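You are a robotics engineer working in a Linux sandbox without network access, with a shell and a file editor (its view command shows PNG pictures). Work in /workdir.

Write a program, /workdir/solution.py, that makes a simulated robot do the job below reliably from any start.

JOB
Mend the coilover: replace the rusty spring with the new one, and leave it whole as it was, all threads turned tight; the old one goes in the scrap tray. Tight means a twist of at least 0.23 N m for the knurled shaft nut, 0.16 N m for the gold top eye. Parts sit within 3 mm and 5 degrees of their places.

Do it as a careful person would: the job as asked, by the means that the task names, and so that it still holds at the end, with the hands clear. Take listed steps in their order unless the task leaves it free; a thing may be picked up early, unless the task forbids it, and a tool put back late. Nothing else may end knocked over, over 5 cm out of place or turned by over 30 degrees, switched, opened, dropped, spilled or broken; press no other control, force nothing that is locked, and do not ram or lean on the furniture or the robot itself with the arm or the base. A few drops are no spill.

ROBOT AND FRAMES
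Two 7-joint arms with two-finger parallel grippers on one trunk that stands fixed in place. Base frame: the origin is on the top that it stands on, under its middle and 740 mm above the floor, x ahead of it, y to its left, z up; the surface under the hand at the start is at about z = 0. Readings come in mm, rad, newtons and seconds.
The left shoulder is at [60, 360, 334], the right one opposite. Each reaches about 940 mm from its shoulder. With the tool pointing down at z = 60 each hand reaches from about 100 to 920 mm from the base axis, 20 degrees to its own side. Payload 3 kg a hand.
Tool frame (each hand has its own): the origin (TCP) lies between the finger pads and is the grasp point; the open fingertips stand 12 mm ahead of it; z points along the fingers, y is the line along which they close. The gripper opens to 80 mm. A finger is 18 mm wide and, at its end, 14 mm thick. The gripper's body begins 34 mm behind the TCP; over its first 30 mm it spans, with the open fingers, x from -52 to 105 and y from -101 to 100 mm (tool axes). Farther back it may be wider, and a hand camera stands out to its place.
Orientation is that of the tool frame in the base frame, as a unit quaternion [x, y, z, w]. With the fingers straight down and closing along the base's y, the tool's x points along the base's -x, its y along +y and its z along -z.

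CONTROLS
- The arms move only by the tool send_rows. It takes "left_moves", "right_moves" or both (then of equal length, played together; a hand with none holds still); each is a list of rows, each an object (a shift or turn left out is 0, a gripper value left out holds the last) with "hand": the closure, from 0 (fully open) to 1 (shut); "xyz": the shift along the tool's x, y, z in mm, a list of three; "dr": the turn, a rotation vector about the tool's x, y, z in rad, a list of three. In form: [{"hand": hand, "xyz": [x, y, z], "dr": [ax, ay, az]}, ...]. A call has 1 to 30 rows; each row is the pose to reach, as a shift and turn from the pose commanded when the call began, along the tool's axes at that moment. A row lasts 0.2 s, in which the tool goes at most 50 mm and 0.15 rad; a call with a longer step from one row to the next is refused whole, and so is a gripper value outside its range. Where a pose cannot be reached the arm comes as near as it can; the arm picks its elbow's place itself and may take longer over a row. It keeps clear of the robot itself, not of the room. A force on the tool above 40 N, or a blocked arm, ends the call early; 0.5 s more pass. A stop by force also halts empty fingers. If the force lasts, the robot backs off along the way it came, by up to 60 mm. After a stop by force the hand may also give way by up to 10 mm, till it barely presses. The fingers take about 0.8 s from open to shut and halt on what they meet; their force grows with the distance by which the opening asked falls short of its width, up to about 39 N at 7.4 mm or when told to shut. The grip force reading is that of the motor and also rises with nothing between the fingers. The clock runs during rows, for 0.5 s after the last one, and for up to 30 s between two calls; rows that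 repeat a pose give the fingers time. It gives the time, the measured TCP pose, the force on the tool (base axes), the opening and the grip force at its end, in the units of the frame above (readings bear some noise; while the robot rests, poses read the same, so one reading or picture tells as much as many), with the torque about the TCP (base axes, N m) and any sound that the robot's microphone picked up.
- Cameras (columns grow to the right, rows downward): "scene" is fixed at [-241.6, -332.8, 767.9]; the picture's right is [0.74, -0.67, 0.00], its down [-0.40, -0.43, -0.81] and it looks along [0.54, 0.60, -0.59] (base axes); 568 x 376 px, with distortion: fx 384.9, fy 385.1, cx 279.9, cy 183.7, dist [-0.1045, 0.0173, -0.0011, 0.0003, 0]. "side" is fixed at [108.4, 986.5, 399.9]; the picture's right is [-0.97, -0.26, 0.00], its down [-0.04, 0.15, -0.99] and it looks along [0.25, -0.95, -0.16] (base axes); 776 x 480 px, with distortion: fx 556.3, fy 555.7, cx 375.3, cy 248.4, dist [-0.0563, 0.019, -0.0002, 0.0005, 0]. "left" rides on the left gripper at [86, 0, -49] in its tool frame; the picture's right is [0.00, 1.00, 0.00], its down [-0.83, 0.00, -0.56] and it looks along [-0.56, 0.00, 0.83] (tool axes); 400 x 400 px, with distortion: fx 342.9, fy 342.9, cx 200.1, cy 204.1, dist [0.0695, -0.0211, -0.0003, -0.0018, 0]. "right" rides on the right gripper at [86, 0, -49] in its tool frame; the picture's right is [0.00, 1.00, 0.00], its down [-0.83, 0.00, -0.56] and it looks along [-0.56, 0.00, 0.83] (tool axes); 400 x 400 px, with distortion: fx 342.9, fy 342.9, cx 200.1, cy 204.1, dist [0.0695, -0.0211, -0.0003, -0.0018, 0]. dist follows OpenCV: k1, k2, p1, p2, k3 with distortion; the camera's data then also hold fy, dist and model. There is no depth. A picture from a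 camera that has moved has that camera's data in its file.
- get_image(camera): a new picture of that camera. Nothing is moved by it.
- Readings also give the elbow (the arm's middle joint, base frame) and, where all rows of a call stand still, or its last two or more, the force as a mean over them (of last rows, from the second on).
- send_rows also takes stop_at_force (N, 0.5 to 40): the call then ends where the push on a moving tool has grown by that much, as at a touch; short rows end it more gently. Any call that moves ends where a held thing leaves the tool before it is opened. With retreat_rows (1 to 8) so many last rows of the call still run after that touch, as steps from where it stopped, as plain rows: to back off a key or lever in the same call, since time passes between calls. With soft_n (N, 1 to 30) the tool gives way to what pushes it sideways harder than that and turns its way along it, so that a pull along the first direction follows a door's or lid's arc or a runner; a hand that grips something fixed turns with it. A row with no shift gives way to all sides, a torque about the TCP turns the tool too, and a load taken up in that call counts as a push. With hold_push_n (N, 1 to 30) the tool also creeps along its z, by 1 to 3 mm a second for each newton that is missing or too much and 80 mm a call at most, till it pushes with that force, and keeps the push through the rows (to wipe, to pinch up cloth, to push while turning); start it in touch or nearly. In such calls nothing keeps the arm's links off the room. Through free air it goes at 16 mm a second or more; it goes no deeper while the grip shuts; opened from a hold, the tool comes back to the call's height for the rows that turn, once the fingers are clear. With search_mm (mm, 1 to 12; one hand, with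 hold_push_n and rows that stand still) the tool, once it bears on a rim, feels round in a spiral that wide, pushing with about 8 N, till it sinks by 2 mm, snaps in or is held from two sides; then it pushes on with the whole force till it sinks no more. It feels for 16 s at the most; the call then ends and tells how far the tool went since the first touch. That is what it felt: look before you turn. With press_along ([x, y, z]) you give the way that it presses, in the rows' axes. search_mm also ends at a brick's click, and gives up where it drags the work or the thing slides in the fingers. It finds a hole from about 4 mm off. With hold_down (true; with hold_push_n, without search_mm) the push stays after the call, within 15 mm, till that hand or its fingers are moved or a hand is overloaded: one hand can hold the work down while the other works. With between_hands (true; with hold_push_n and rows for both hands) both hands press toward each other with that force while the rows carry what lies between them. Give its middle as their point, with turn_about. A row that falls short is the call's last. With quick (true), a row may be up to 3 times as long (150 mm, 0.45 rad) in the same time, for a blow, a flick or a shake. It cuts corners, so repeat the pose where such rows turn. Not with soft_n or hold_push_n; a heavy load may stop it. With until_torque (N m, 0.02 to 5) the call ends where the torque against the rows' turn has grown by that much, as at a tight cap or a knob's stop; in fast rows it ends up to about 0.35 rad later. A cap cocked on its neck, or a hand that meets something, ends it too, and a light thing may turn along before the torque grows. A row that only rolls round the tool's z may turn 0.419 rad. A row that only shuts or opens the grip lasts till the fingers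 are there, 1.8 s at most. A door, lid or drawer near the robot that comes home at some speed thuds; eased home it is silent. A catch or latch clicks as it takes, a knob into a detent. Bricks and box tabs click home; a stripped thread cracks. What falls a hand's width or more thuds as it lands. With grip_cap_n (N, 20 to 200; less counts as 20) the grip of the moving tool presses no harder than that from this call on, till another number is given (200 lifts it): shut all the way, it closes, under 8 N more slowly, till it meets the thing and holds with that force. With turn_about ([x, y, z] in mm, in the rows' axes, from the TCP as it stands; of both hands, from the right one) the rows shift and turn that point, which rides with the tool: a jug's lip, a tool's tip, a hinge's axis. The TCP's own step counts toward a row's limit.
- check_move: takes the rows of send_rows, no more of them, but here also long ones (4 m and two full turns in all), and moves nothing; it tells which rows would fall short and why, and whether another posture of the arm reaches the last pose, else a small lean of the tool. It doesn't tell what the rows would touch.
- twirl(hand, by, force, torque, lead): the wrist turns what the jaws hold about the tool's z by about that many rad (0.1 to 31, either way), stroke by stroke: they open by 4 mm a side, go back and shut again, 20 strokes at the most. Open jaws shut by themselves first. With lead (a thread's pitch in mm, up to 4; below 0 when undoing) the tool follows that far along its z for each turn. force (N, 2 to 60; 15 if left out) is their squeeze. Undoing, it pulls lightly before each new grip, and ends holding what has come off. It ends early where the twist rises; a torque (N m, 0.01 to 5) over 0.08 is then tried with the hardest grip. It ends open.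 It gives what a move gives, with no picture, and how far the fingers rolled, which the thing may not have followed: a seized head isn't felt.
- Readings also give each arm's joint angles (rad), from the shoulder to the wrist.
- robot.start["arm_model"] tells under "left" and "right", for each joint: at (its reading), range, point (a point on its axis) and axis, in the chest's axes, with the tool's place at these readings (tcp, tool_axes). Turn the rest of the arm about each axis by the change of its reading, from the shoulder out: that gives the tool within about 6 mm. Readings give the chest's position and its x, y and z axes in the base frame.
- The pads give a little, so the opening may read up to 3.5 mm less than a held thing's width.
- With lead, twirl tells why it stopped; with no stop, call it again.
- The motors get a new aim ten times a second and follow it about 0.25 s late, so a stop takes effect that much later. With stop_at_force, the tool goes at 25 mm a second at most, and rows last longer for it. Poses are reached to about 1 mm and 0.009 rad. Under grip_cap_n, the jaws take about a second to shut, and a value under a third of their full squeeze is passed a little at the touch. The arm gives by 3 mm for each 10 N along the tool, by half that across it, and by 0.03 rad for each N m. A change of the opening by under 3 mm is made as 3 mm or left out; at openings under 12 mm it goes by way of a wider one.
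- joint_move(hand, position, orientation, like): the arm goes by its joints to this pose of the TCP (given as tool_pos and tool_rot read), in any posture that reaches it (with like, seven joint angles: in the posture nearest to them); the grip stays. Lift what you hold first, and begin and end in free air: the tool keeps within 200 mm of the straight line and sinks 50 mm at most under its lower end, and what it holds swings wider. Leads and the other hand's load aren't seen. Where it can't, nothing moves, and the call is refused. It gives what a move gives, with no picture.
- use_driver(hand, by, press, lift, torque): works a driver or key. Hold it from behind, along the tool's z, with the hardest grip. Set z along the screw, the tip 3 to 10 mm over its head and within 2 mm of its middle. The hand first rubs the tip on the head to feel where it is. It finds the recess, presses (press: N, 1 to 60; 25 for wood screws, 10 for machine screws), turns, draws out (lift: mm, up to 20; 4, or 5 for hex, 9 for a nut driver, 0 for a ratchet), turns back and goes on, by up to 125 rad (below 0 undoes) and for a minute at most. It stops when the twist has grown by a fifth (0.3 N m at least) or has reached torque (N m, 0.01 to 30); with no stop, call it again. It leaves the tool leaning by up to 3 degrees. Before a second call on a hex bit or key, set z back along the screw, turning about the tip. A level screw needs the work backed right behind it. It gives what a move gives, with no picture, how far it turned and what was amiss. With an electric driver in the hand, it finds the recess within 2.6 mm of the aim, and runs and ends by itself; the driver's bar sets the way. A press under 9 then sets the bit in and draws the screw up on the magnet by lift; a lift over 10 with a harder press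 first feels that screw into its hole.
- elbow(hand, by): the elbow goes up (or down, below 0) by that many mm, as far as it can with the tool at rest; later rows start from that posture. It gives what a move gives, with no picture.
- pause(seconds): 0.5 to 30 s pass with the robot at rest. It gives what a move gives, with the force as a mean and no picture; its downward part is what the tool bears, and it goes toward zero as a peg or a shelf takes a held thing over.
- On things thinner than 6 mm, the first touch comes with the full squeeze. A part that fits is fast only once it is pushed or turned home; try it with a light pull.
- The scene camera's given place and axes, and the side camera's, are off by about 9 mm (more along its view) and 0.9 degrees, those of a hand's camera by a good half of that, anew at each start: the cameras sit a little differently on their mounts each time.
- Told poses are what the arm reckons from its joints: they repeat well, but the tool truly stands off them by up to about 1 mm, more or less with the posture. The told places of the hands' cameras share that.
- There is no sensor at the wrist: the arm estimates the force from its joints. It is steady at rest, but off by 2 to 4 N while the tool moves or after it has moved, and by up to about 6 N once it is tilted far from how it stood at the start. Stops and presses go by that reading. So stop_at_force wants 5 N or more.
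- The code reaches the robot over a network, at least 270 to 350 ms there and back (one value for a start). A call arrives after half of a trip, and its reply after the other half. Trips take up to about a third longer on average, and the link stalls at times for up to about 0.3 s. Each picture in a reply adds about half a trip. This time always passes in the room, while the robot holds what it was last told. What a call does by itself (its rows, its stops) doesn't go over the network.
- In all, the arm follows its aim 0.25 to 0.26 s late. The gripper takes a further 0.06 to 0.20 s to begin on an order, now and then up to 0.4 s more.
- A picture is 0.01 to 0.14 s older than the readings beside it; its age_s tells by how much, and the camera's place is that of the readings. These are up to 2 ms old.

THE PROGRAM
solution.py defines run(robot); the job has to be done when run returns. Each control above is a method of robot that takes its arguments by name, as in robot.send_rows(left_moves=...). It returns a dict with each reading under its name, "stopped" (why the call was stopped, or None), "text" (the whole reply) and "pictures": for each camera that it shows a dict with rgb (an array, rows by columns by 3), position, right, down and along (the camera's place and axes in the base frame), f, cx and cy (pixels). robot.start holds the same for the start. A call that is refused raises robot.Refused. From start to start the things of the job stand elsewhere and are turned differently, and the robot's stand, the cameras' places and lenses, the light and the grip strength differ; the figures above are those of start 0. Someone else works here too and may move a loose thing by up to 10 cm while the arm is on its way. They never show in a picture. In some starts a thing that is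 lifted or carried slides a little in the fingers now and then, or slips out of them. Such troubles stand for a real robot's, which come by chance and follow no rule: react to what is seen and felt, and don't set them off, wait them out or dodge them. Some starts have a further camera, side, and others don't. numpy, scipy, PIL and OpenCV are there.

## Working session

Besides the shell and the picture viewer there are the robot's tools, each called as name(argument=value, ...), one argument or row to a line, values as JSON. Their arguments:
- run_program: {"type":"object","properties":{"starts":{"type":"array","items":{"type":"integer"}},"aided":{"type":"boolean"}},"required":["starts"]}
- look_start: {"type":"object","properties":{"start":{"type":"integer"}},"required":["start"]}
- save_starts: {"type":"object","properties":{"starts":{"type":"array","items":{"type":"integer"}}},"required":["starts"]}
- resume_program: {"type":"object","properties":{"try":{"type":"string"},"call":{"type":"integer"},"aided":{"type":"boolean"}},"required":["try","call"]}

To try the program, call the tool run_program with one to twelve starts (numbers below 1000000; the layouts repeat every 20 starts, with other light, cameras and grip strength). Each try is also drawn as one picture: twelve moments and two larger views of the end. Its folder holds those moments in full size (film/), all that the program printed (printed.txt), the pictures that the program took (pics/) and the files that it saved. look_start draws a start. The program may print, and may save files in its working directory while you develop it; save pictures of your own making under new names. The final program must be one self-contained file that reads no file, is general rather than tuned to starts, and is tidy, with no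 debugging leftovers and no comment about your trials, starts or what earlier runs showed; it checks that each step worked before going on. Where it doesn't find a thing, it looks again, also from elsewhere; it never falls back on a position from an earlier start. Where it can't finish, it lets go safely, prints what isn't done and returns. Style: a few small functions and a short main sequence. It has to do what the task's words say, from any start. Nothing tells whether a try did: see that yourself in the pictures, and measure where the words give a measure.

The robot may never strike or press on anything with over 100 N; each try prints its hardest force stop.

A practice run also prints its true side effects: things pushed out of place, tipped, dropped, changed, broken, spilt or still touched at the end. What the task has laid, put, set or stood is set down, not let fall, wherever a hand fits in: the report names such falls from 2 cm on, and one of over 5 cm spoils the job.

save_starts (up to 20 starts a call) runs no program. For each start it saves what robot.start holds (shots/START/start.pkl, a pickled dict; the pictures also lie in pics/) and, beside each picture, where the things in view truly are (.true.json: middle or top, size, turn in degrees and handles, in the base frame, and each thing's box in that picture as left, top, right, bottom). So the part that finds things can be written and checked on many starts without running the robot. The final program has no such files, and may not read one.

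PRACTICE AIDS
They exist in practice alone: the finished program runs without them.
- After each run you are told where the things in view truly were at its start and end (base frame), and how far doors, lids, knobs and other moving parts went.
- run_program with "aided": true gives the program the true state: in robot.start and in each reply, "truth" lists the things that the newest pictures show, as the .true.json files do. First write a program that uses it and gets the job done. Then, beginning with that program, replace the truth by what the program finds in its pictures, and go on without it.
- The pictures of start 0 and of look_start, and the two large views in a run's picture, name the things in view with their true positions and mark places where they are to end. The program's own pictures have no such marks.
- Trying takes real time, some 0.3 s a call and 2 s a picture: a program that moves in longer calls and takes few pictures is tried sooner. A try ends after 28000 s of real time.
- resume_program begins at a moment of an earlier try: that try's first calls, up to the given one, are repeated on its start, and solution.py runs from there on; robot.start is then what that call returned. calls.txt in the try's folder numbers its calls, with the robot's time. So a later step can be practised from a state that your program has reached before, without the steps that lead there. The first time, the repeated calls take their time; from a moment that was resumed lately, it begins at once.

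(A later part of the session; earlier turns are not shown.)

View /workdir/m.png

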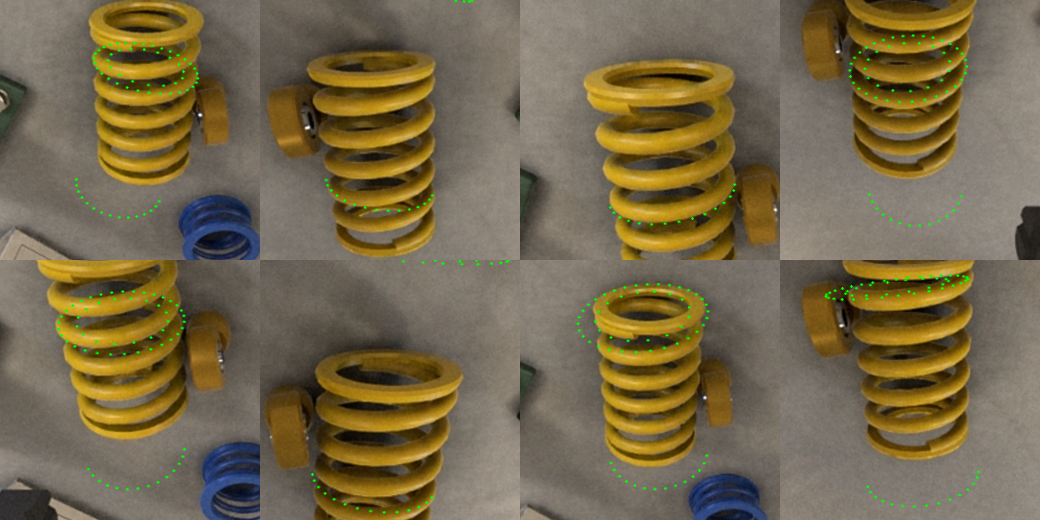

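```bash
cd /workdir && ls && wc -l src/* && cat src/a_parts.py src/b_view.py
```

```text
__pycache__
build.sh
dev
m.png
m_scene.png
pics
runs
shots
solution.py
src
src_v1
src_v2
src_v3
start0
z0.png
  199 src/a_parts.py
  225 src/b_view.py
  186 src/c_arm.py
  206 src/d_bench.py
  308 src/e_job.py
 1124 total
"""Mends the coilover.

The right arm takes the parts off one by one, parks them, swaps the spring and builds up again.
Discs, nut and eye are held from above. Springs and coupler sit too deep on the shaft for that: they
are held from the side and wait on the upright main spring (the "tower"), where the hand fits.
Every part is looked at before it is taken and after it is put; one that fell is found and stood up.
The left arm only fetches what the right one cannot reach.
Lengths are in mm and in the base frame; yaw, tilt and heading are in degrees.
"""
from collections import namedtuple
from itertools import islice, product
from operator import attrgetter

import cv2
import numpy as np
from scipy.optimize import least_squares
from scipy.spatial.transform import Rotation

# level: height of the part's foot on the damper; hold, side_hold: how far over its middle it is gripped;
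# pry: how far it forces the turning jaws apart once it is tight.
Part = namedtuple('Part', 'name colour radius bore height level hold side_hold pitch turns twist pry', defaults=[0] * 5)
EYE = Part('gold top eye', 'gold', 15, 0, 40, 203, 7.5, 12, pitch=1.25, turns=4, twist=0.16, pry=1.3)
NUT = Part('knurled shaft nut', 'grey', 15.4, 4.8, 10, 192, 8.5, pitch=1.5, turns=6, twist=0.23, pry=0.8)
PERCH = Part('black top perch', 'black', 26, 5.4, 12, 180, 8)
WASHER = Part('bronze thrust washer', 'bronze', 21, 5.4, 8, 172, 10)
SEAT = Part('white spring seat', 'white', 27, 5.4, 12, 160, 12)
MAIN = Part('yellow main spring', 'gold', 25.7, 18.8, 80, 84, 32, 30)
COUPLER = Part('red spring coupler', 'red', 28, 15.5, 16, 72, 9, 5)
RUSTY = Part('rusty spring', 'rust', 25.7, 18.8, 26, 50, 7, 13)
NEW = Part('new spring', 'blue', 25.7, 18.8, 26, 50, 7, 13)
ONE_WAY_UP = (EYE, NUT, PERCH, SEAT)
STEP = 4.3  # the length of the narrow ends of perch, seat and coupler
# What each ring stands on in the tower, and the height of its foot there.
TOWER = {MAIN: (None, 0), COUPLER: (MAIN, 76), RUSTY: (COUPLER, 88), NEW: (COUPLER, 88)}

# Least and greatest hue, saturation and brightness, with the table's grey at brightness 1.
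COLOURS = {'red': ((-20, .45, .15), (12, 1, 9)), 'rust': ((13, .4, .15), (32, 1, 1.1)),
           'bronze': ((20, .4, .3), (36, 1, 9)), 'gold': ((35, .45, .2), (60, 1, 9)),
           'green': ((75, .1, .1), (185, 1, .8)), 'blue': ((200, .4, .15), (245, 1, 9)),
           'black': ((-60, 0, 0), (300, .4, .55)), 'grey': ((-60, 0, .3), (300, .25, 9)),
           'white': ((-60, 0, 1.08), (300, .3, 9)), 'paper': ((-60, 0, 1.33), (300, .3, 9))}
FAIR_FIT, GOOD_FIT = 0.17, 0.3

TABLE, TABLE_SPAN, ROLLING_SPAN = (330, 100, 0), (330, 560, 0), (440, 640, 0)
SHAFT_TOP = 208
TRAVEL_HEIGHT, SWING_HEIGHT = 275, 360
TIGHTEST_HEIGHT = 125  # the wrist is level with the shoulder, so the elbow is bent most
ROOMY = 16
LEEWAY = 5  # a tilted hand may let go this far over the table
UP = np.array([0., 0., 1.])

# Points of the hand, in tool axes.
CAMERA, SIGHT = np.array([86, 0, -49]), np.array([-0.56, 0, 0.83])
FINGERTIPS = np.array([(9, 0, 12), (-9, 0, 12)])
CORNERS = np.vstack([FINGERTIPS, (-50, 0, -42), (105, 0, -34)])
SIDE_POSTURES = [0.9, 0.3, 0.0, 2.4, 2.4, 1.15, 0.3], [0.9, 0.3, 0.0, 2.4, 2.4, 1.15, -2.8]
REST_POSTURE = [0.8, -0.5, -1.3, 1.7, -0.45, 1.55, 0.0]
DRAWN_IN_POSTURE = [0.0, -0.7, 0.0, 2.4, 0.0, 1.44, 0.0]

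# The columns of rot are the thing's own axes: z runs through a bore, x along the eye's ring or the tray.
Pose = namedtuple('Pose', 'middle rot')
Fit = namedtuple('Fit', 'score pose')
# An arm takes a part with the tool axes rot, and sets it down on the spot with the tool axes put_rot.
Carry = namedtuple('Carry', 'arm rot spot put_rot')
score_of = attrgetter('score')


class GiveUp(Exception):
    """The job cannot be finished."""


class Retry(GiveUp):
    """A step went wrong in a way that a new look and another go may mend."""


def attitude(heading, tilt=0, roll=0):
    """A thing's axes, with its top tilted towards the heading."""
    return Rotation.from_euler('ZYZ', [heading, tilt, roll], degrees=True).as_matrix()


def frame(yaw, tilt=0):
    """Tool axes with the camera on the yaw side and the fingers tilted from the vertical that way."""
    return attitude(yaw, -tilt) * [1, -1, -1]


def frames(*tilts):
    """Tool axes all round at these tilts, the easiest first."""
    return [frame(270 + turn, tilt) for tilt in tilts for turn in sorted(range(-180, 180, 15), key=abs)]


TOP, SIDES = frame(270), [frame(yaw, 72) for yaw in (90, 105, 75, 120, 60)]


def tilt_of(axis):
    return np.degrees(np.arccos(np.clip(axis[2], -1, 1)))


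def heading_of(direction):
    return np.degrees(np.arctan2(direction[1], direction[0]))


def angle_between(a, b):
    return np.degrees(np.arccos(np.clip(((a * b).sum() - 1) / 2, -1, 1)))


def apart(a, b):
    return np.hypot(a[0] - b[0], a[1] - b[1])


def place(pose, points):
    return pose.middle + np.asarray(points) @ pose.rot.T


def upright(pose):
    return pose.rot[2, 2] > 0.999


def upside_down(pose):
    return pose.rot[2, 2] < -0.5


def level(pose):
    return abs(pose.rot[2, 2]) > 0.999


def levelled(part, rot, limit):
    """The attitude, made exactly upright or upside down if it is within the limit of that."""
    if rot[2, 2] < 0 and part not in ONE_WAY_UP:
        rot = rot * [1, -1, -1]
    tilt = tilt_of(rot[:, 2])
    return attitude(heading_of(rot[:, 0]), 180 * (tilt > 90)) if abs(tilt - 90) > 90 - limit else rot


def extent(part, rot, direction):
    """How far the part reaches from its middle in that direction."""
    x, y, z = direction @ rot
    if part is EYE:
        return max(14.3 * np.hypot(x, z) + 6.8 * abs(y) + 5.7 * z, -20 * z)
    return np.hypot(x, y) * part.radius + abs(z) * part.height / 2


def set_down(part, spot, rot):
    return Pose(spot + extent(part, rot, -UP) * UP, rot)


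def width_of(part, pose, rot):
    """The part's width between the jaws."""
    return sum(extent(part, pose.rot, side * rot[:, 1]) for side in (1, -1))


def opening_for(part):
    return 2 * part.radius + 22


def lowest(rot, points):
    """The least height of the TCP at which these points of the hand clear the table."""
    return 1.2 - (points @ rot[2]).min()


def grasp_point(part, pose, rot):
    """Where the TCP goes to hold the part; from the side it stays short, to keep the camera off the shaft."""
    top = pose.rot[:, 2] * (-1 if upside_down(pose) else 1)
    along = rot[:, 2] @ top
    if part.side_hold and along > -0.53:
        offset = part.side_hold * top - 4 * (rot[:, 2] - along * top)
    else:
        offset = (part.hold - STEP * (part is SEAT and upside_down(pose))) * top
    point = pose.middle + offset - rot[:, 1] * (rot[:, 1] @ offset) + part.bore * abs(rot[:, 1] @ top) * UP * (not level(pose))
    return np.r_[point[:2], max(point[2], lowest(rot, FINGERTIPS))]


def put_point(part, pose, carry):
    """Where the TCP is when the carry has set the part down, and the part's pose then."""
    turn = carry.put_rot @ carry.rot.T
    end = set_down(part, carry.spot, turn @ pose.rot)
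    return end.middle + turn @ (grasp_point(part, pose, carry.rot) - pose.middle), end


def look_point(part, pose, rot):
    """Where the TCP goes for the camera to see the part from close by."""
    return pose.middle + (extent(part, pose.rot, UP) + 15) * UP - 60 * rot[:, 2]


def wall_at(x):
    """A wall across the back of the table, as a very wide post."""
    return x + 1e5, 0, 1e5, 2000


def clearance(balls, posts):
    """Least gap between balls (x, y, z, radius) and upright posts (x, y, radius, height)."""
    balls, posts = np.asarray(balls, float)[..., None, :], np.asarray(posts, float)
    beside = np.hypot(balls[..., 0] - posts[:, 0], balls[..., 1] - posts[:, 1]) - posts[:, 2]
    return (np.maximum(beside, balls[..., 2] - posts[:, 3]) - balls[..., 3]).min(axis=(-1, -2))


def in_sight(camera, points, posts):
    """Whether the line from the camera to each of the points passes no post."""
    lines = np.linspace(points, points + 0.8 * (camera - points), 12, axis=-2)
    return clearance(np.insert(lines, 3, 0, axis=-1), posts) > 0


class View:
    """A hand camera's picture, with the error of its mount (shift and turn, in its own axes) taken out."""

    def __init__(self, picture, error):
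        self.picture, self.masks = picture, {}
        self.mount(error)
        rgb = cv2.GaussianBlur(picture['rgb'].astype(np.float32), (0, 0), 1.3) + 2
        pixels = rgb[:300].reshape(-1, 3)
        greyish = np.ptp(pixels, axis=1) < 0.3 * pixels.max(axis=1)
        self.rgb = rgb / np.median(pixels[greyish] if greyish.any() else pixels, axis=0)
        self.hsv = cv2.cvtColor(self.rgb, cv2.COLOR_RGB2HSV)
        self.hsv[..., 0] = (self.hsv[..., 0] + 60) % 360 - 60
        self.rgb[305:, :125] = self.rgb[305:, 275:] = np.nan  # the fingers

    def mount(self, error):
        axes = np.column_stack([self.picture[name] for name in ('right', 'down', 'along')])
        self.origin = self.picture['position'] + axes @ error[:3]
        self.axes = axes @ Rotation.from_rotvec(error[3:]).as_matrix()

    def local(self, points):
        return (points - self.origin) @ self.axes

    def project(self, points):
        local = self.local(points)
        x, y = (local[..., k] / np.maximum(local[..., 2], 1) for k in (0, 1))
        k1, k2, p1, p2, _ = self.picture.get('dist', np.zeros(5))
        rr = np.minimum(x * x + y * y, 1.5)
        gain = 1 + k1 * rr + k2 * rr * rr
        x, y = x * gain + 2 * p1 * x * y + p2 * (rr + 2 * x * x), y * gain + p1 * (rr + 2 * y * y) + 2 * p2 * x * y
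        focal = self.picture['f'], self.picture.get('fy', self.picture['f'])
        return np.stack([x, y], -1) * focal + (self.picture['cx'], self.picture['cy'])

    def sample(self, points, colour=None):
        """The picture, or the share of that colour, at a 2-D array of points in space; NaN where out of sight."""
        if colour and colour not in self.masks:
            self.masks[colour] = cv2.inRange(self.hsv, *COLOURS[colour]) / np.float32(255) + 0 * self.rgb[..., 0]
        return cv2.remap(self.masks[colour] if colour else self.rgb, self.project(points).astype(np.float32), None,
                         cv2.INTER_LINEAR, borderValue=(np.nan,) * 3)


# Each edge is a point, the edge's direction and the normals of the two faces that meet there.
# The points of the body should have the thing's colour; those of the halo lie beside it and should not.
Shape = namedtuple('Shape', 'colour edges body halo', defaults=[None, None])


def circle(radius, height, facing, count=32, bore=False):
    out = np.array([attitude(angle)[:, 0] for angle in np.arange(count) * 360 / count])
    face = np.tile(facing * UP, (count, 1))
    return np.stack([radius * out + height * UP, np.cross(face, -out if bore else out), face, out * (not bore)], 1)


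def rectangle(length, width, height):
    return np.array([(out * a / 2 + np.cross(UP, out) * t * b + height * UP, np.cross(UP, out), UP, 0 * UP)
                     for out, a, b in zip([attitude(90 * k)[:, 0] for k in range(4)], (length, width) * 2, (width, length) * 2)
                     for t in np.linspace(-0.45, 0.45, 9)])


def turned(edges, rot, shift):
    return edges @ rot.T + np.outer([1, 0, 0, 0], shift)


def shape_of(part):
    half = part.height / 2
    if part is EYE:
        ring = np.vstack([circle(radius, 6.6 * end, end, count, bore) for end in (1, -1)
                          for radius, count, bore in ((14.3, 24, False), (7.3, 10, True))])
        ring = turned(ring, attitude(90, 90), 5.7 * UP)
        return Shape(part.colour, np.vstack([ring[ring[:, 0, 2] > -5], circle(11, -half, -1, 20)]))
    edges = []
    for end in (1, -1):
        narrowed = (part, end) in ((COUPLER, 1), (COUPLER, -1), (SEAT, -1), (PERCH, 1))
        edges += [circle(part.radius, end * (half - STEP * narrowed), end), circle(part.bore, end * half, end, 16, bore=True)]
    coils = np.vstack([circle(20, height, 1, 6)[:, 0] for height in np.linspace(4 - half, half - 4, 8)])
    return Shape(part.colour, np.vstack(edges), coils if part is MAIN else None)


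def leaflet_shape():
    """The lower part of the leaning board, about the middle of its front edge."""
    slope = attitude(0, -63)
    edges, *wider = (turned(rectangle(200, 420 + more, 0)[9:], slope, 100 * slope[:, 0]) for more in (0, 40, 170, 240))
    beside, before = [np.r_[board[:9], board[18:]] for board in wider], [edges[9:18] - (gap, 0, 0) for gap in (4, 9)]
    return Shape('paper', edges, halo=np.vstack(beside + before)[:, 0])


def lattice(middle, spans, step):
    lines = [np.arange(-(span // step), span // step + 1) * step for span in spans]
    return middle + np.stack(np.meshgrid(*lines), -1).reshape(-1, 3)


# Things that stand on the table: their shapes, and the places and headings at which they are sought.
PLATE = Shape('green', rectangle(90, 120, 8)), lattice(TABLE, TABLE_SPAN, 8), [0]
TRAY = Shape('red', rectangle(140, 110, 28)), lattice(TABLE, TABLE_SPAN, 12), range(0, 180, 15)
LEAFLET = leaflet_shape(), lattice((480, 200, 0), (160, 320, 0), 8), range(-24, 25, 3)
SPARE = shape_of(NEW), lattice(TABLE + NEW.height / 2 * UP, TABLE_SPAN, 7), [0]


def mean_seen(values, least):
    values = np.hstack(values)
    return np.nansum(values, axis=1) / np.maximum(np.isfinite(values).sum(axis=1), least)


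def rate(views, shape, middles, rots, gap):
    """How well (0 to 1) the shape's edges show in the views, with its colour inside, at each of the poses."""
    def coloured(points):
        points = points @ np.swapaxes(rots, -1, -2) + middles[:, None]
        return mean_seen([view.sample(points, shape.colour) for view in views], 9)

    point, along, face, wall = (shape.edges[:, k] @ np.swapaxes(rots, -1, -2) for k in range(4))
    point = point + middles[:, None]
    steps, tones = [], []
    for view in views:
        sight = view.origin - point
        on_face, on_wall = (np.einsum('...k,...k', sight, normal) for normal in (face, wall))
        out = np.cross(along, sight)
        out *= (np.sign(on_face - on_wall) / np.linalg.norm(out, axis=2))[..., None]
        out[np.maximum(on_face, on_wall) <= 0] = np.nan
        span = max(gap, np.linalg.norm(view.origin - middles[0]) / 200)
        step = np.tanh(2 * np.linalg.norm(view.sample(point - span * out) - view.sample(point + span * out), axis=2))
        tones.append(view.sample(point - max(span, 2) * out, shape.colour))
        steps.append(step * (0.3 + 0.7 * tones[-1]))
    least = 0.5 * len(shape.edges)
    score = mean_seen(steps, least) * np.minimum(1, 0.15 + 1.5 * mean_seen(tones, least))
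    if shape.body is not None:
        score *= np.minimum(1, 1.4 * coloured(shape.body)) ** 2
    return score if shape.halo is None else score * (1 - coloured(shape.halo)) ** 3


def scan(views, shape, middles, rot, gap):
    """The scores of the shape at each of the middles."""
    return np.concatenate([rate(views, shape, chunk, rot, gap) for chunk in np.array_split(middles, len(middles) // 500 + 1)])


def best_of(views, shape, middles, rot, gap):
    scores = scan(views, shape, middles, rot, gap)
    return Fit(scores.max(), Pose(middles[scores.argmax()], rot))


def refine(views, shape, pose, shift, turn):
    """Tries poses ever closer round the best, first by that shift and turn along and about x, y and z."""
    random, (middle, rot) = np.random.default_rng(0), pose
    for shrink in 0.8 ** np.arange(14):
        shifts, turns = random.normal(size=(2, 200, 3)) * shrink * np.array([shift, np.radians(turn)])[:, None]
        gap = 0.6 * shrink * max(shift)
        best = np.argsort(rate(views, shape, middle + shifts, Rotation.from_rotvec(turns).as_matrix() @ rot, gap))[-8:]
        middle, rot = middle + shifts[best].mean(axis=0), Rotation.from_rotvec(turns[best].mean(axis=0)).as_matrix() @ rot
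    return Fit(rate(views, shape, middle[None], rot, 1.05)[0], Pose(middle, rot))


def fit_fixture(views, shape, middles, headings):
    """The best fit of a thing that stands on the table."""
    start = max((best_of(views, shape, middles, attitude(heading), 7) for heading in headings), key=score_of)
    return refine(views, shape, start.pose, (8, 8, 0), (0, 0, np.ptp(headings[:2]) / 2))


def rests(part):
    """The attitudes in which the part can rest on a level surface."""
    if part is EYE:
        return ([attitude(heading) for heading in range(0, 180, 30)]
                + [attitude(heading, *lying) for lying in ((99, 90), (81, 0)) for heading in range(0, 360, 24)])
    ends = 2 if part in (PERCH, SEAT) else 1
    return ([attitude(0, 180 * end) for end in range(ends)]
            + [attitude(heading, 90) for heading in range(0, 180 * ends, 15 if part is MAIN else 22)])


def plausible(part, fit, bench, posts):
    """The fit, marked down if it is afloat or sunk in something, or a disc on its edge: any edge looks like that."""
    middle, rot = fit.pose
    room = clearance([(*middle, 0)], posts)
    afloat = min(room, middle[2]) > np.hypot(part.radius, part.height / 2) + 3
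    sunk = middle[2] < extent(part, rot, -UP) - 3 or (room < min(6, part.height / 4 - 4) and not bench.stacked(part, fit.pose))
    on_edge = part.height < 20 and abs(rot[2, 2]) < 0.5
    return fit._replace(score=fit.score * (0.4 if afloat or sunk else 0.7 if on_edge else 1))


def may_show(view, part, middles):
    """Whether the view has the part's colour, and more than a plain surface, round each of the middles."""
    patch = middles[:, None] + lattice(0, (1, 1, 0), 0.5) * part.radius
    return (view.sample(patch, part.colour).mean(axis=1) > 0.1) & (view.sample(patch).std(axis=1).max(axis=1) > 0.05)


def resting_fits(views, part, bench, grid):
    """Fits of the part at rest on whatever is at the grid's points, the best first."""
    shape, spots, posts = shape_of(part), bench.surface(part, grid), bench.posts(part)
    spots = spots[np.any([may_show(view, part, spots + 10 * UP) for view in views], axis=0)]
    spots = np.array([spot for spot in spots if any(in_sight(view.origin, spot + 8 * UP, posts) for view in views)])
    fits = []
    for rot in rests(part) if len(spots) else []:
        middles = set_down(part, spots, rot).middle
        scores = scan(views, shape, middles, rot, 3)
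        fits += [plausible(part, Fit(scores[k], Pose(middles[k], rot)), bench, posts) for k in np.argsort(scores)[-40:]]
    return sorted(fits, key=score_of, reverse=True)


def distinct(fits, count, distance, angle=360):
    """The first so many fits that are that far from, or turned against, the ones before."""
    kept = []
    for fit in fits:
        if len(kept) < count and all(apart(fit.pose.middle, other.pose.middle) > distance
                                     or angle_between(fit.pose.rot, other.pose.rot) > angle for other in kept):
            kept.append(fit)
    return kept


def locate(views, part, guess, bench):
    """Where the part is: as guessed or, if that fits clearly better, at rest near by, askew or higher up."""
    def refined(starts, shift, turn):
        fits = [refine(views, shape, fit.pose, shift, turn) for fit in starts]
        return max((plausible(part, fit, bench, posts) for fit in fits), key=score_of)

    shape, posts = shape_of(part), bench.posts(part)
    near, above = (best_of(views, shape, lattice(guess.middle + rise * UP, (12, 12, rise), 3), guess.rot, 2) for rise in (0, 27))
    span = 25 if near.score > GOOD_FIT else 75
    others = distinct(resting_fits(views, part, bench, lattice(guess.middle, (span, span, 0), 5)), 3, 20, 40)
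    if part in (PERCH, SEAT):
        others.append(best_of(views, shape, lattice(guess.middle, (12, 12, 0), 3), guess.rot * [1, -1, -1], 2))
    best = refined([near], (2.5, 2.5, 0), (0, 0, 12))
    for fit, lead in ((refined(others or [near], (2.5, 2.5, 0), (0, 0, 12)), 1.1 if guess is bench.poses[part] else 1),
                      (refined([near, above] + others, (4, 4, 5), (12, 12, 12)), 1.2)):
        best = fit if fit.score > lead * best.score else best
    middle, rot = best.pose.middle, levelled(part, best.pose.rot, 7)
    if part in TOWER and abs(rot[2, 2]) < 0.2:  # a lying ring is taken by the end that has more room
        rot = max(rot, rot * [1, -1, -1], key=lambda rot: clearance([(*(middle + 60 * rot[:, 2] + 50 * UP), 0)], posts))
    return Fit(best.score, Pose(middle, rot))
```

```bash
cd /workdir && cat src/c_arm.py
```

```text
class Arm:
    """One arm: its readings, its moves and a model of its joints."""

    def __init__(self, robot, side):
        self.robot, self.side, self.reply = robot, side, robot.start
        self.model = {key: np.array(value) for key, value in robot.start['arm_model'][side].items()}
        self.model['range'][3, 0] = 0.6  # the elbow stays well bent
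        self.chest = np.array(robot.start['chest position'])
        self.camera_error, self.fixtures = np.zeros(6), [wall_at(620)]
        self.state, self.solved, self.shunned = None, {}, []

    def read(self, name):
        return np.array(self.reply[f'{self.side}_{name}'], float)

    pos = property(lambda self: self.read('tool_pos'))
    rot = property(lambda self: Rotation.from_quat(self.read('tool_rot')).as_matrix())
    width = property(lambda self: float(self.read('width')))
    holding = property(lambda self: self.width > 6 and self.read('gripper_force') > 10)

    def view(self):
        return View(self.robot.get_image(camera=self.side)['pictures'][self.side], self.camera_error)

    def send(self, rows, **options):
        """Plays the rows; tells whether they were stopped early."""
        self.reply = self.robot.send_rows(**{f'{self.side}_moves': rows}, **options)
        if 'left the tool' in (self.reply['stopped'] or ''):
            raise Retry('it slipped out of the fingers')
        return bool(self.reply['stopped'])

    def fail(self, pos, rot, why='the arm did not get there'):
        """Notes a pose that is not to be tried again, and that the posture needs setting afresh."""
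        self.state = None
        self.shunned.append((pos, rot))
        raise Retry(why)

    def rows_to(self, pos, rot, step):
        """Rows along the straight way to a pose, turning the way round that the wrist allows."""
        shift, turn = self.rot.T @ (pos - self.pos), Rotation.from_matrix(self.rot.T @ rot).as_rotvec()
        low, high = self.model['range'][6]
        if abs(turn[2]) > 1.2 and not low < self.read('joint angles')[6] + turn[2] < high:
            turn *= 1 - 2 * np.pi / np.linalg.norm(turn)
        count = int(max(np.linalg.norm(shift) / step, np.linalg.norm(turn) / 0.13)) + 1
        return [dict(xyz=list(shift * k / count), dr=list(turn * k / count)) for k in range(1, count + 1)]

    def move(self, pos, rot=None, step=35, touch=None):
        """Goes straight to a pose, or until it touches something with that force."""
        rot = self.rot if rot is None else rot
        for _ in range(4):
            rows = self.rows_to(pos, rot, step)
            stopped = self.send(rows[:30], **({'stop_at_force': touch} if touch else {}))
            if stopped or len(rows) <= 30:
                break
        if not (touch and stopped) and (np.linalg.norm(pos - self.pos) > 6 or angle_between(rot, self.rot) > 5):
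            self.fail(pos, rot)

    def lower(self, height, slack):
        """Goes down gently, to just under that height or to a touch; tells whether it came within the slack."""
        for _ in range(2):
            self.move(np.r_[self.pos[:2], height - 2], step=4, touch=6)
            if self.pos[2] < height + slack:
                return True
        return False

    def rise(self, height):
        if self.pos[2] < height - 2:
            self.move(np.r_[self.pos[:2], height])

    def reach(self, pos, rot, over=0, height=TRAVEL_HEIGHT):
        """Goes up to that height, across and down to so far over the pose; for a wide turn, by a fresh posture."""
        turn, end = angle_between(self.rot, rot), pos + over * UP
        if self.state != 'working' or (turn > 45 and self.rot[:, 2] @ rot[:, 2] < 0.99):
            above, _ = self.postures(pos, rot) or self.postures(end, rot) or self.fail(pos, rot)
            self.swing(np.r_[pos[:2], max(end[2], SWING_HEIGHT)], rot, above)
        else:
            if turn > 10 or apart(pos, self.pos) > 65:
                self.rise(height)
            self.move(np.r_[pos[:2], max(end[2], self.pos[2])], rot)
        if self.pos[2] > end[2] + 2:
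            self.move(end, rot)

    def swing(self, pos, rot, joints):
        """Goes by the joints, if need be by way of a posture close to the robot."""
        self.rise(SWING_HEIGHT)
        drawn_in = *self.skeleton(DRAWN_IN_POSTURE)[:2], DRAWN_IN_POSTURE
        if not (self.joint_move(pos, rot, joints) or (self.joint_move(*drawn_in) and self.joint_move(pos, rot, joints))):
            self.fail(pos, rot)
        self.state = 'working'

    def sweeps_clear(self, start, end):
        """Whether the arm keeps off the fixtures on its way from one posture to the other."""
        gaps = [clearance(self.balls(*self.skeleton(joints)[:2], 80, joints), self.fixtures) for joints in np.linspace(start, end, 15)]
        return min(gaps) > min(12, gaps[0], gaps[-1]) - 4

    def joint_move(self, pos, rot, joints):
        if not self.sweeps_clear(self.read('joint angles'), joints):
            return False
        try:
            self.reply = self.robot.joint_move(hand=self.side, position=list(pos), like=list(joints),
                                               orientation=list(Rotation.from_matrix(rot).as_quat()))
        except self.robot.Refused:
            return False
        return not self.reply['stopped']

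    def rest(self):
        """Folds the arm away, with the shoulder's narrow side to the table."""
        if self.state != 'resting':
            self.swing(*self.skeleton(REST_POSTURE)[:2], REST_POSTURE)
        self.state = 'resting'

    def roll(self, angle, pitch=0, **options):
        """Turns about the tool's z, following a thread of that pitch; tells whether it was stopped early."""
        steps = np.linspace(0, angle, int(abs(angle) / 0.35) + 2)[1:]
        return self.send([dict(dr=[0, 0, a], xyz=[0, 0, a * pitch / (2 * np.pi)]) for a in steps], **options)

    def open(self, width=80):
        self.send([dict(hand=1 - width / 80)])

    def close(self):
        self.send([dict(hand=1)])

    def skeleton(self, joints):
        """Tool position and axes, and a point on each joint's axis with its direction."""
        axes = self.model['axis'] / np.linalg.norm(self.model['axis'], axis=1, keepdims=True)
        turns = Rotation.from_rotvec(axes * (joints - self.model['at'])[:, None]).as_matrix()
        rot, shift, points, directions = np.eye(3), self.chest, [], []
        for point, axis, turn in zip(self.model['point'], axes, turns):
            points.append(rot @ point + shift)
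            directions.append(rot @ axis)
            rot, shift = rot @ turn, shift + rot @ (point - turn @ point)
        return rot @ self.model['tcp'] + shift, rot @ self.model['tool_axes'].T, np.array(points), np.array(directions)

    def solve(self, pos, rot, joints):
        """Joint angles for a pose, near the given ones and off the joints' limits, or None."""
        for _ in range(40):
            tcp, axes, points, directions = self.skeleton(joints)
            error = np.r_[(pos - tcp) / 300, Rotation.from_matrix(rot @ axes.T).as_rotvec()]
            if np.linalg.norm(error) < 0.003:
                return joints
            jacobian = np.vstack([np.cross(directions, tcp - points).T / 300, directions.T])
            change = jacobian.T @ np.linalg.solve(jacobian @ jacobian.T + 1e-3 * np.eye(6), error)
            joints = np.clip(joints + change * min(1, 0.4 / abs(change).max()), *(self.model['range'] + [0.08, -0.08]).T)
        return None

    def postures(self, pos, rot):
        key = tuple(np.round(np.r_[pos, 100 * rot.ravel()]))
        if key not in self.solved:
            self.solved[key] = self.work_out_postures(pos, rot)
        return self.solved[key]

    def work_out_postures(self, pos, rot):
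        """Joint angles, elbow up, for the hand high above a pose and come down to it, or None."""
        mirror = self.model['axis'][0, 2]
        bearing = mirror * np.radians(heading_of(pos - self.chest - self.model['point'][0]))
        last = (bearing - mirror * np.arctan2(-rot[0, 1], rot[1, 1]) + 1.25 * np.pi) % (2 * np.pi) - 1.25 * np.pi
        seeds = [[bearing, 0.3, 0, 2.1, 0, 0.75, last]]
        if tilt_of(-rot[:, 2]) > 45:
            seeds.insert(0, SIDE_POSTURES[int(rot[2, 0] < 0)])
        for seed in seeds:
            way = [np.array(seed)]
            for height in (SWING_HEIGHT, TIGHTEST_HEIGHT, 0):
                way.append(None if way[-1] is None else self.solve(np.r_[pos[:2], max(pos[2], height)], rot, way[-1]))
            if way[-1] is not None:
                return way[1], way[-1]
        return None

    def balls(self, pos, rot, opening, joints=None):
        """Balls (x, y, z, radius) that fill the hand and, given the joint angles, the forearm."""
        fingers = [(0, side * (opening / 2 + out), z, radius) for side in (-1, 1)
                   for out, z, radius in ((7, 3, 9), (12, -12, 10), (20, -26, 12))]
        body = [(x, y, z, 20) for x in (-32, 12) for y in range(-81, 82, 27) for z in (-54, -80)]
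        balls = np.array(fingers + body + [(55, 0, -58, 22), (83, 0, -58, 22), (0, 0, -130, 48), (0, 0, -190, 52)], float)
        balls[:, :3] = balls[:, :3] @ rot.T + pos
        if joints is None:
            return balls
        points = self.skeleton(joints)[2]
        return np.vstack([balls, np.c_[np.linspace(points[5], points[3], 6), np.full(6, 72)]])

    def has_room(self, pos, rot, opening, posts, gap):
        """Whether the arm reaches the pose, and comes down to it with that gap to the posts."""
        if (pos[2] < lowest(rot, CORNERS) - 0.1 or clearance(self.balls(pos, rot, opening), posts) < gap
                or any(apart(pos, at) < 60 and angle_between(rot, axes) < 25 for at, axes in self.shunned)):
            return False
        postures = self.postures(pos, rot)
        return bool(postures) and clearance(self.balls(pos, rot, opening, postures[1]), posts) >= gap
```

```bash
cd /workdir && cat src/d_bench.py
```

```text
def good_grips(part, pose):
    """Grips that leave the part level: the tool axes, and the tool's tilt for setting it down."""
    if level(pose):
        across_flats = [frame(heading_of(pose.rot[:, 0]) + turn) for turn in (0, 180)]
        return [(rot, 0) for rot in (across_flats if part is EYE else frames(0))]
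    heading, tilt = heading_of(pose.rot[:, 2]), tilt_of(pose.rot[:, 2])
    tip = tilt - 180 if tilt > 135 else tilt
    grips = [(frame(heading + turn, lean), lean + way * share * tip) for share in (1, 0.9, 0.8)
             for lean in (0, 20, -15, 35, -25, -30, 50, 60) for turn, way in ((0, 1), (180, -1))]
    return [grip for grip in grips if grip[1] < 85]


def any_grips(part, pose):
    """Grips that move the part as it lies."""
    heading = heading_of(pose.rot[:, 0 if level(pose) else 2]) if part is EYE or not level(pose) else 270
    turns = sorted(range(-180, 180, 15), key=lambda turn: (turn % 90 > 0, abs(turn)))
    grips = [(frame(heading + turn, tilt), tilt) for tilt in (0, 20, 35, 50) for turn in turns]
    return [grip for grip in grips if width_of(part, pose, grip[0]) < opening_for(part) - 6]


def turning_grips():
    """Grips for a disc that is upside down on the damper: set down past its edge, it tips right way up."""
    return [(frame(yaw, tilt), tilt + 122) for tilt in (-62, -70) for yaw in (265, 250, 280, 235, 295, 220, 205)]


class Bench:
    """What stands where on the table, and where there is room."""

    def __init__(self, right, left, axis, tray, leaflet):
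        self.right, self.left = right, left
        self.axis, self.side_axis = axis, None
        self.tray, self.leaflet = tray, leaflet
        self.tower = self.tower_side = self.damper_side = self.side_room = None
        self.poses = {part: set_down(part, self.damper_spot(part), attitude(270))
                      for part in (EYE, NUT, PERCH, WASHER, SEAT, MAIN, COUPLER, RUSTY)}

    def damper_spot(self, part):
        """Where the part's foot goes on the damper; the arm reckons the axis a little differently from the side."""
        return np.r_[(self.side_axis if part in TOWER and self.side_axis is not None else self.axis)[:2], part.level]

    def tower_spot(self, part):
        below, height = TOWER[part]
        return np.r_[(self.poses[below].middle if below else self.tower)[:2], height]

    def on_damper(self, pose):
        return apart(pose.middle, self.axis) < 12 and pose.middle[2] > 50

    def on_tower(self, part, pose):
        shift = pose.middle - set_down(part, self.tower_spot(part), pose.rot).middle
        return upright(pose) and apart(shift, (0, 0)) < 12 and abs(shift[2]) < 5

    def stacked(self, part, pose):
        """Whether the part is at or over one of its own places in a stack."""
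        spots = [self.damper_spot(part)] + ([self.tower_spot(part)] if part in TOWER else [])
        return any(apart(pose.middle, spot) < 20 and pose.middle[2] > spot[2] for spot in spots)

    def in_tray(self, part, pose):
        reach = [extent(part, pose.rot, axis) for axis in self.tray.rot.T]
        return (abs((pose.middle - self.tray.middle) @ self.tray.rot) + reach < (73, 58, 62)).all()

    def supports(self, without):
        """What a part may rest on, as posts: the damper's plate and its bolts, the tray's floor and the other parts."""
        posts = [(*(self.axis[:2] + (dx, dy)), 25, 8) for dx in (-22, 22) for dy in (-38, 0, 38)]
        posts += [(*(self.axis[:2] + (dx, dy)), 8, 14) for dx in (-33, 33) for dy in (-48, 48)]
        posts += [(*place(self.tray, [u, v, 0])[:2], 35, 4) for u in (-40, 0, 40) for v in (-24, 24)]
        return posts + [(*pose.middle[:2], np.hypot(part.radius, 0 if level(pose) else part.height / 2),
                         pose.middle[2] + extent(part, pose.rot, UP)) for part, pose in self.poses.items() if part is not without]

    def surface(self, part, grid):
        """The grid's points at the height of what the part would rest on there."""
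        x, y, radius, height = np.array(self.supports(part)).T
        return np.c_[grid[:, :2], ((np.hypot(grid[:, :1] - x, grid[:, 1:2] - y) < radius) * height).max(axis=1)]

    def fixtures(self):
        """The tall things, as posts: the damper, the leaflet and the wall that it stands before."""
        board = [(*place(self.leaflet, [u, v, 0])[:2], 14, min(265, 2 * u))
                 for u in (10, 30, 50, 70, 90, 115, 145, 180) for v in np.linspace(-205, 205, 21)]
        return board + [wall_at(max(board)[0] + 8), (*self.axis[:2], 6, SHAFT_TOP)]

    def posts(self, without=None, floor=0):
        """Everything in the way above that floor, as posts."""
        x, y, _ = self.axis
        robot = [(0, 0, 42, 900), (60, 360, 98, 450), (60, -360, 98, 450)]
        damper = [(x, y, 16, 130), (x, y, 30, 50)] + [(x, y - dy, 15, 42) for dy in (40, 55, 72)]
        rim = [(*place(self.tray, [u, v, 0])[:2], 6, 28)
               for u in np.linspace(-67, 67, 12) for v in np.linspace(-52, 52, 10) if abs(u) > 66 or abs(v) > 51]
        posts = np.array(robot + damper + rim + self.fixtures() + self.supports(without))
        return posts[posts[:, 3] > floor + 4.5 * (floor > 2)]

    def spots(self, *places):
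        """Spots of the table in front of the robot, the nearest to the damper and those places first."""
        spots = lattice((360, -40, 0), (200, 340, 0), 20)
        return sorted(spots, key=lambda spot: sum(apart(spot, place) for place in (self.axis, *places)))

    def side_poses(self, spot, rot):
        """The lowest poses in which the right hand takes a ring on that spot from the side, and looks at it."""
        return [(point(MAIN, set_down(MAIN, spot, np.eye(3)), rot), rot) for point in (grasp_point, look_point)]

    def open_side(self, spot, posts, gaps):
        """The first tool axes for side work on the spot that leave one of these gaps, or None."""
        return next((rot for gap, rot in product(gaps, SIDES)
                     if all(self.right.has_room(*pose, 80, posts, gap) for pose in self.side_poses(spot, rot))), None)

    def room_taken(self, spot, rot):
        """The balls of the right arm at side work on the spot."""
        return np.vstack([self.right.balls(pos, rot, 80, self.right.postures(pos, rot)[1]) for pos, _ in self.side_poses(spot, rot)])

    def plan_tower(self):
        """Picks the side to work from at the damper, and a spot for the tower that is open from a side and from above."""
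        posts = self.posts(NEW)
        self.damper_side = self.open_side(self.axis, [post for post in posts if apart(post, self.axis) > 75], (12, 4, -6, -18))
        if self.damper_side is None:
            raise GiveUp('the springs cannot be reached from the side')
        at_damper = self.room_taken(self.axis, self.damper_side)
        for gap, spare, spot in product((20, 12, 4), (125, 0), self.spots()):
            if (apart(spot, self.poses[NEW].middle) >= spare and apart(spot, self.tray.middle) > 105 + gap
                    and clearance([(*spot[:2], 0, 60)], posts) > 0 and clearance(at_damper, [(*spot[:2], 28, 115)]) > gap
                    and any(self.right.has_room(spot + 95 * UP, rot, 80, posts, gap) for rot in frames(0))):
                self.tower, self.tower_side = spot, self.open_side(spot, posts, [gap])
                if self.tower_side is not None:
                    self.side_room = np.vstack([at_damper, self.room_taken(spot, self.tower_side)])
                    return
        raise GiveUp('there is no room to stand the main spring')

    def is_free(self, part, spot, posts, gap):
        """Whether the part can wait on that spot of the table without being in the way."""
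        reach = max(part.radius, part.height / 2)
        return (clearance([(*spot[:2], 0, reach + 15)], posts) > gap and apart(spot, self.tower) > reach + 55 + gap
                and clearance(self.side_room, [(*spot[:2], reach, part.height)]) > min(gap, 15))

    def at_hand(self, part, pose, posts, gap):
        """Whether the right arm has a good grip for the part there."""
        return any(self.right.has_room(grasp_point(part, pose, rot), rot, opening_for(part), posts, gap)
                   for rot, _ in good_grips(part, pose))

    def viewpoints(self, part, pose, goal):
        """Poses of the right hand from which its camera sees the part, the nearest first."""
        if part in TOWER and (self.on_damper(pose) or (goal != 'tray' and self.on_tower(part, pose))):
            rot = self.damper_side if self.on_damper(pose) else self.tower_side
            return [(look_point(part, pose, rot) + rise * UP, rot) for rise in (0, 70)]
        if self.on_damper(pose):
            return [(look_point(part, pose, rot), rot) for rot in (frame(180), frame(360))]
        posts = self.posts(part)
        ways = [(look_point(part, pose, rot) - back * rot @ SIGHT, rot) for back in (0, 90, 220) for rot in frames(0, 20, 35)]
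        return ((pos, rot) for pos, rot in ways
                if in_sight(pos + rot @ CAMERA, pose.middle, posts) and self.right.has_room(pos, rot, 80, posts, ROOMY))

    def grips(self, part, pose, arm, gap):
        """Ways for the arm to take the part with that gap, the best first: tool axes and tilt for setting it down."""
        if self.on_damper(pose) and not upside_down(pose):
            return [(TOP, 0)]
        posts = self.posts(part, pose.middle[2] - extent(part, pose.rot, -UP))
        grips = turning_grips() if self.on_damper(pose) else good_grips(part, pose)
        if gap < ROOMY and not self.on_damper(pose):
            grips += any_grips(part, pose)
        return (grip for grip in grips if arm.has_room(grasp_point(part, pose, grip[0]), grip[0], opening_for(part), posts, gap))

    def fits(self, part, pose, carry, posts, gap):
        """Whether the hand has room at the end of the carry."""
        pos, _ = put_point(part, pose, carry)
        return carry.arm.has_room(pos + LEEWAY * UP, carry.put_rot, opening_for(part), posts, gap)

    def carry_on(self, part, pose, goal, arm, rot, tilt):
        """A carry with that grip to the part's goal, or to the tower on the way there, or None."""
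        if goal == 'table' or not level(pose) or self.on_damper(pose) or arm is self.left:
            return None
        if part not in TOWER:
            square = any(np.allclose(rot, good) for good, _ in good_grips(part, pose))
            spot = self.damper_spot(part) + STEP * (part is SEAT and upside_down(pose)) * UP
            return Carry(arm, rot, spot, TOP) if square else None
        spot = self.tray.middle + 4 * UP if goal == 'tray' else self.tower_spot(part)
        posts, carries = self.posts(part, spot[2]), [Carry(arm, rot, spot, put_rot) for put_rot in frames(tilt)]
        return next((carry for gap in (ROOMY, 7, 3) for carry in carries if self.fits(part, pose, carry, posts, gap)), None)

    def carry_aside(self, part, pose, goal, arm, rot, tilt):
        """A carry with that grip to a free spot where the right arm can take the part again, or None."""
        posts, choice = self.posts(part), frames(tilt)
        if put_point(part, pose, Carry(arm, rot, 0 * UP, choice[0]))[0][2] + LEEWAY < lowest(choice[0], CORNERS):
            return None
        spots = [spot for spot in self.spots(pose.middle) if arm is self.right or spot[1] > -200]
        for gap in (20, 12, 4):
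            for spot in (spot for spot in spots if self.is_free(part, spot, posts, gap)):
                for carry in (Carry(arm, rot, spot, put_rot) for put_rot in choice):
                    settled = set_down(part, spot, levelled(part, put_point(part, pose, carry)[1].rot, 60))
                    if self.fits(part, pose, carry, posts, gap) and self.at_hand(part, settled, posts, gap):
                        return carry
        return None

    def plan(self, part, pose, goal, gaps=(ROOMY, 7, 1)):
        """The next carry with one of these gaps: towards the part's goal, or else to a better place; or None."""
        if part in TOWER and self.on_damper(pose):
            return Carry(self.right, self.damper_side, self.tower_spot(part), self.tower_side)
        if part in TOWER and goal == 'damper' and self.on_tower(part, pose):
            return Carry(self.right, self.tower_side, self.damper_spot(part), self.damper_side)
        ways = [(arm, gap) for arm, gap in product((self.right, self.left), gaps) if arm is self.right or gap < ROOMY]
        carries = (route(part, pose, goal, arm, *grip) for route, (arm, gap) in product((self.carry_on, self.carry_aside), ways)
                   for grip in self.grips(part, pose, arm, gap))
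        return next(filter(None, carries), None)

    def neighbours(self, part):
        """The loose parts round that one, the topmost first."""
        near = [other for other, pose in self.poses.items() if other is not part and not self.on_damper(pose)
                and not self.in_tray(other, pose) and apart(pose.middle, self.poses[part].middle) < 130]
        return sorted(near, key=lambda other: -self.poses[other].middle[2])
```

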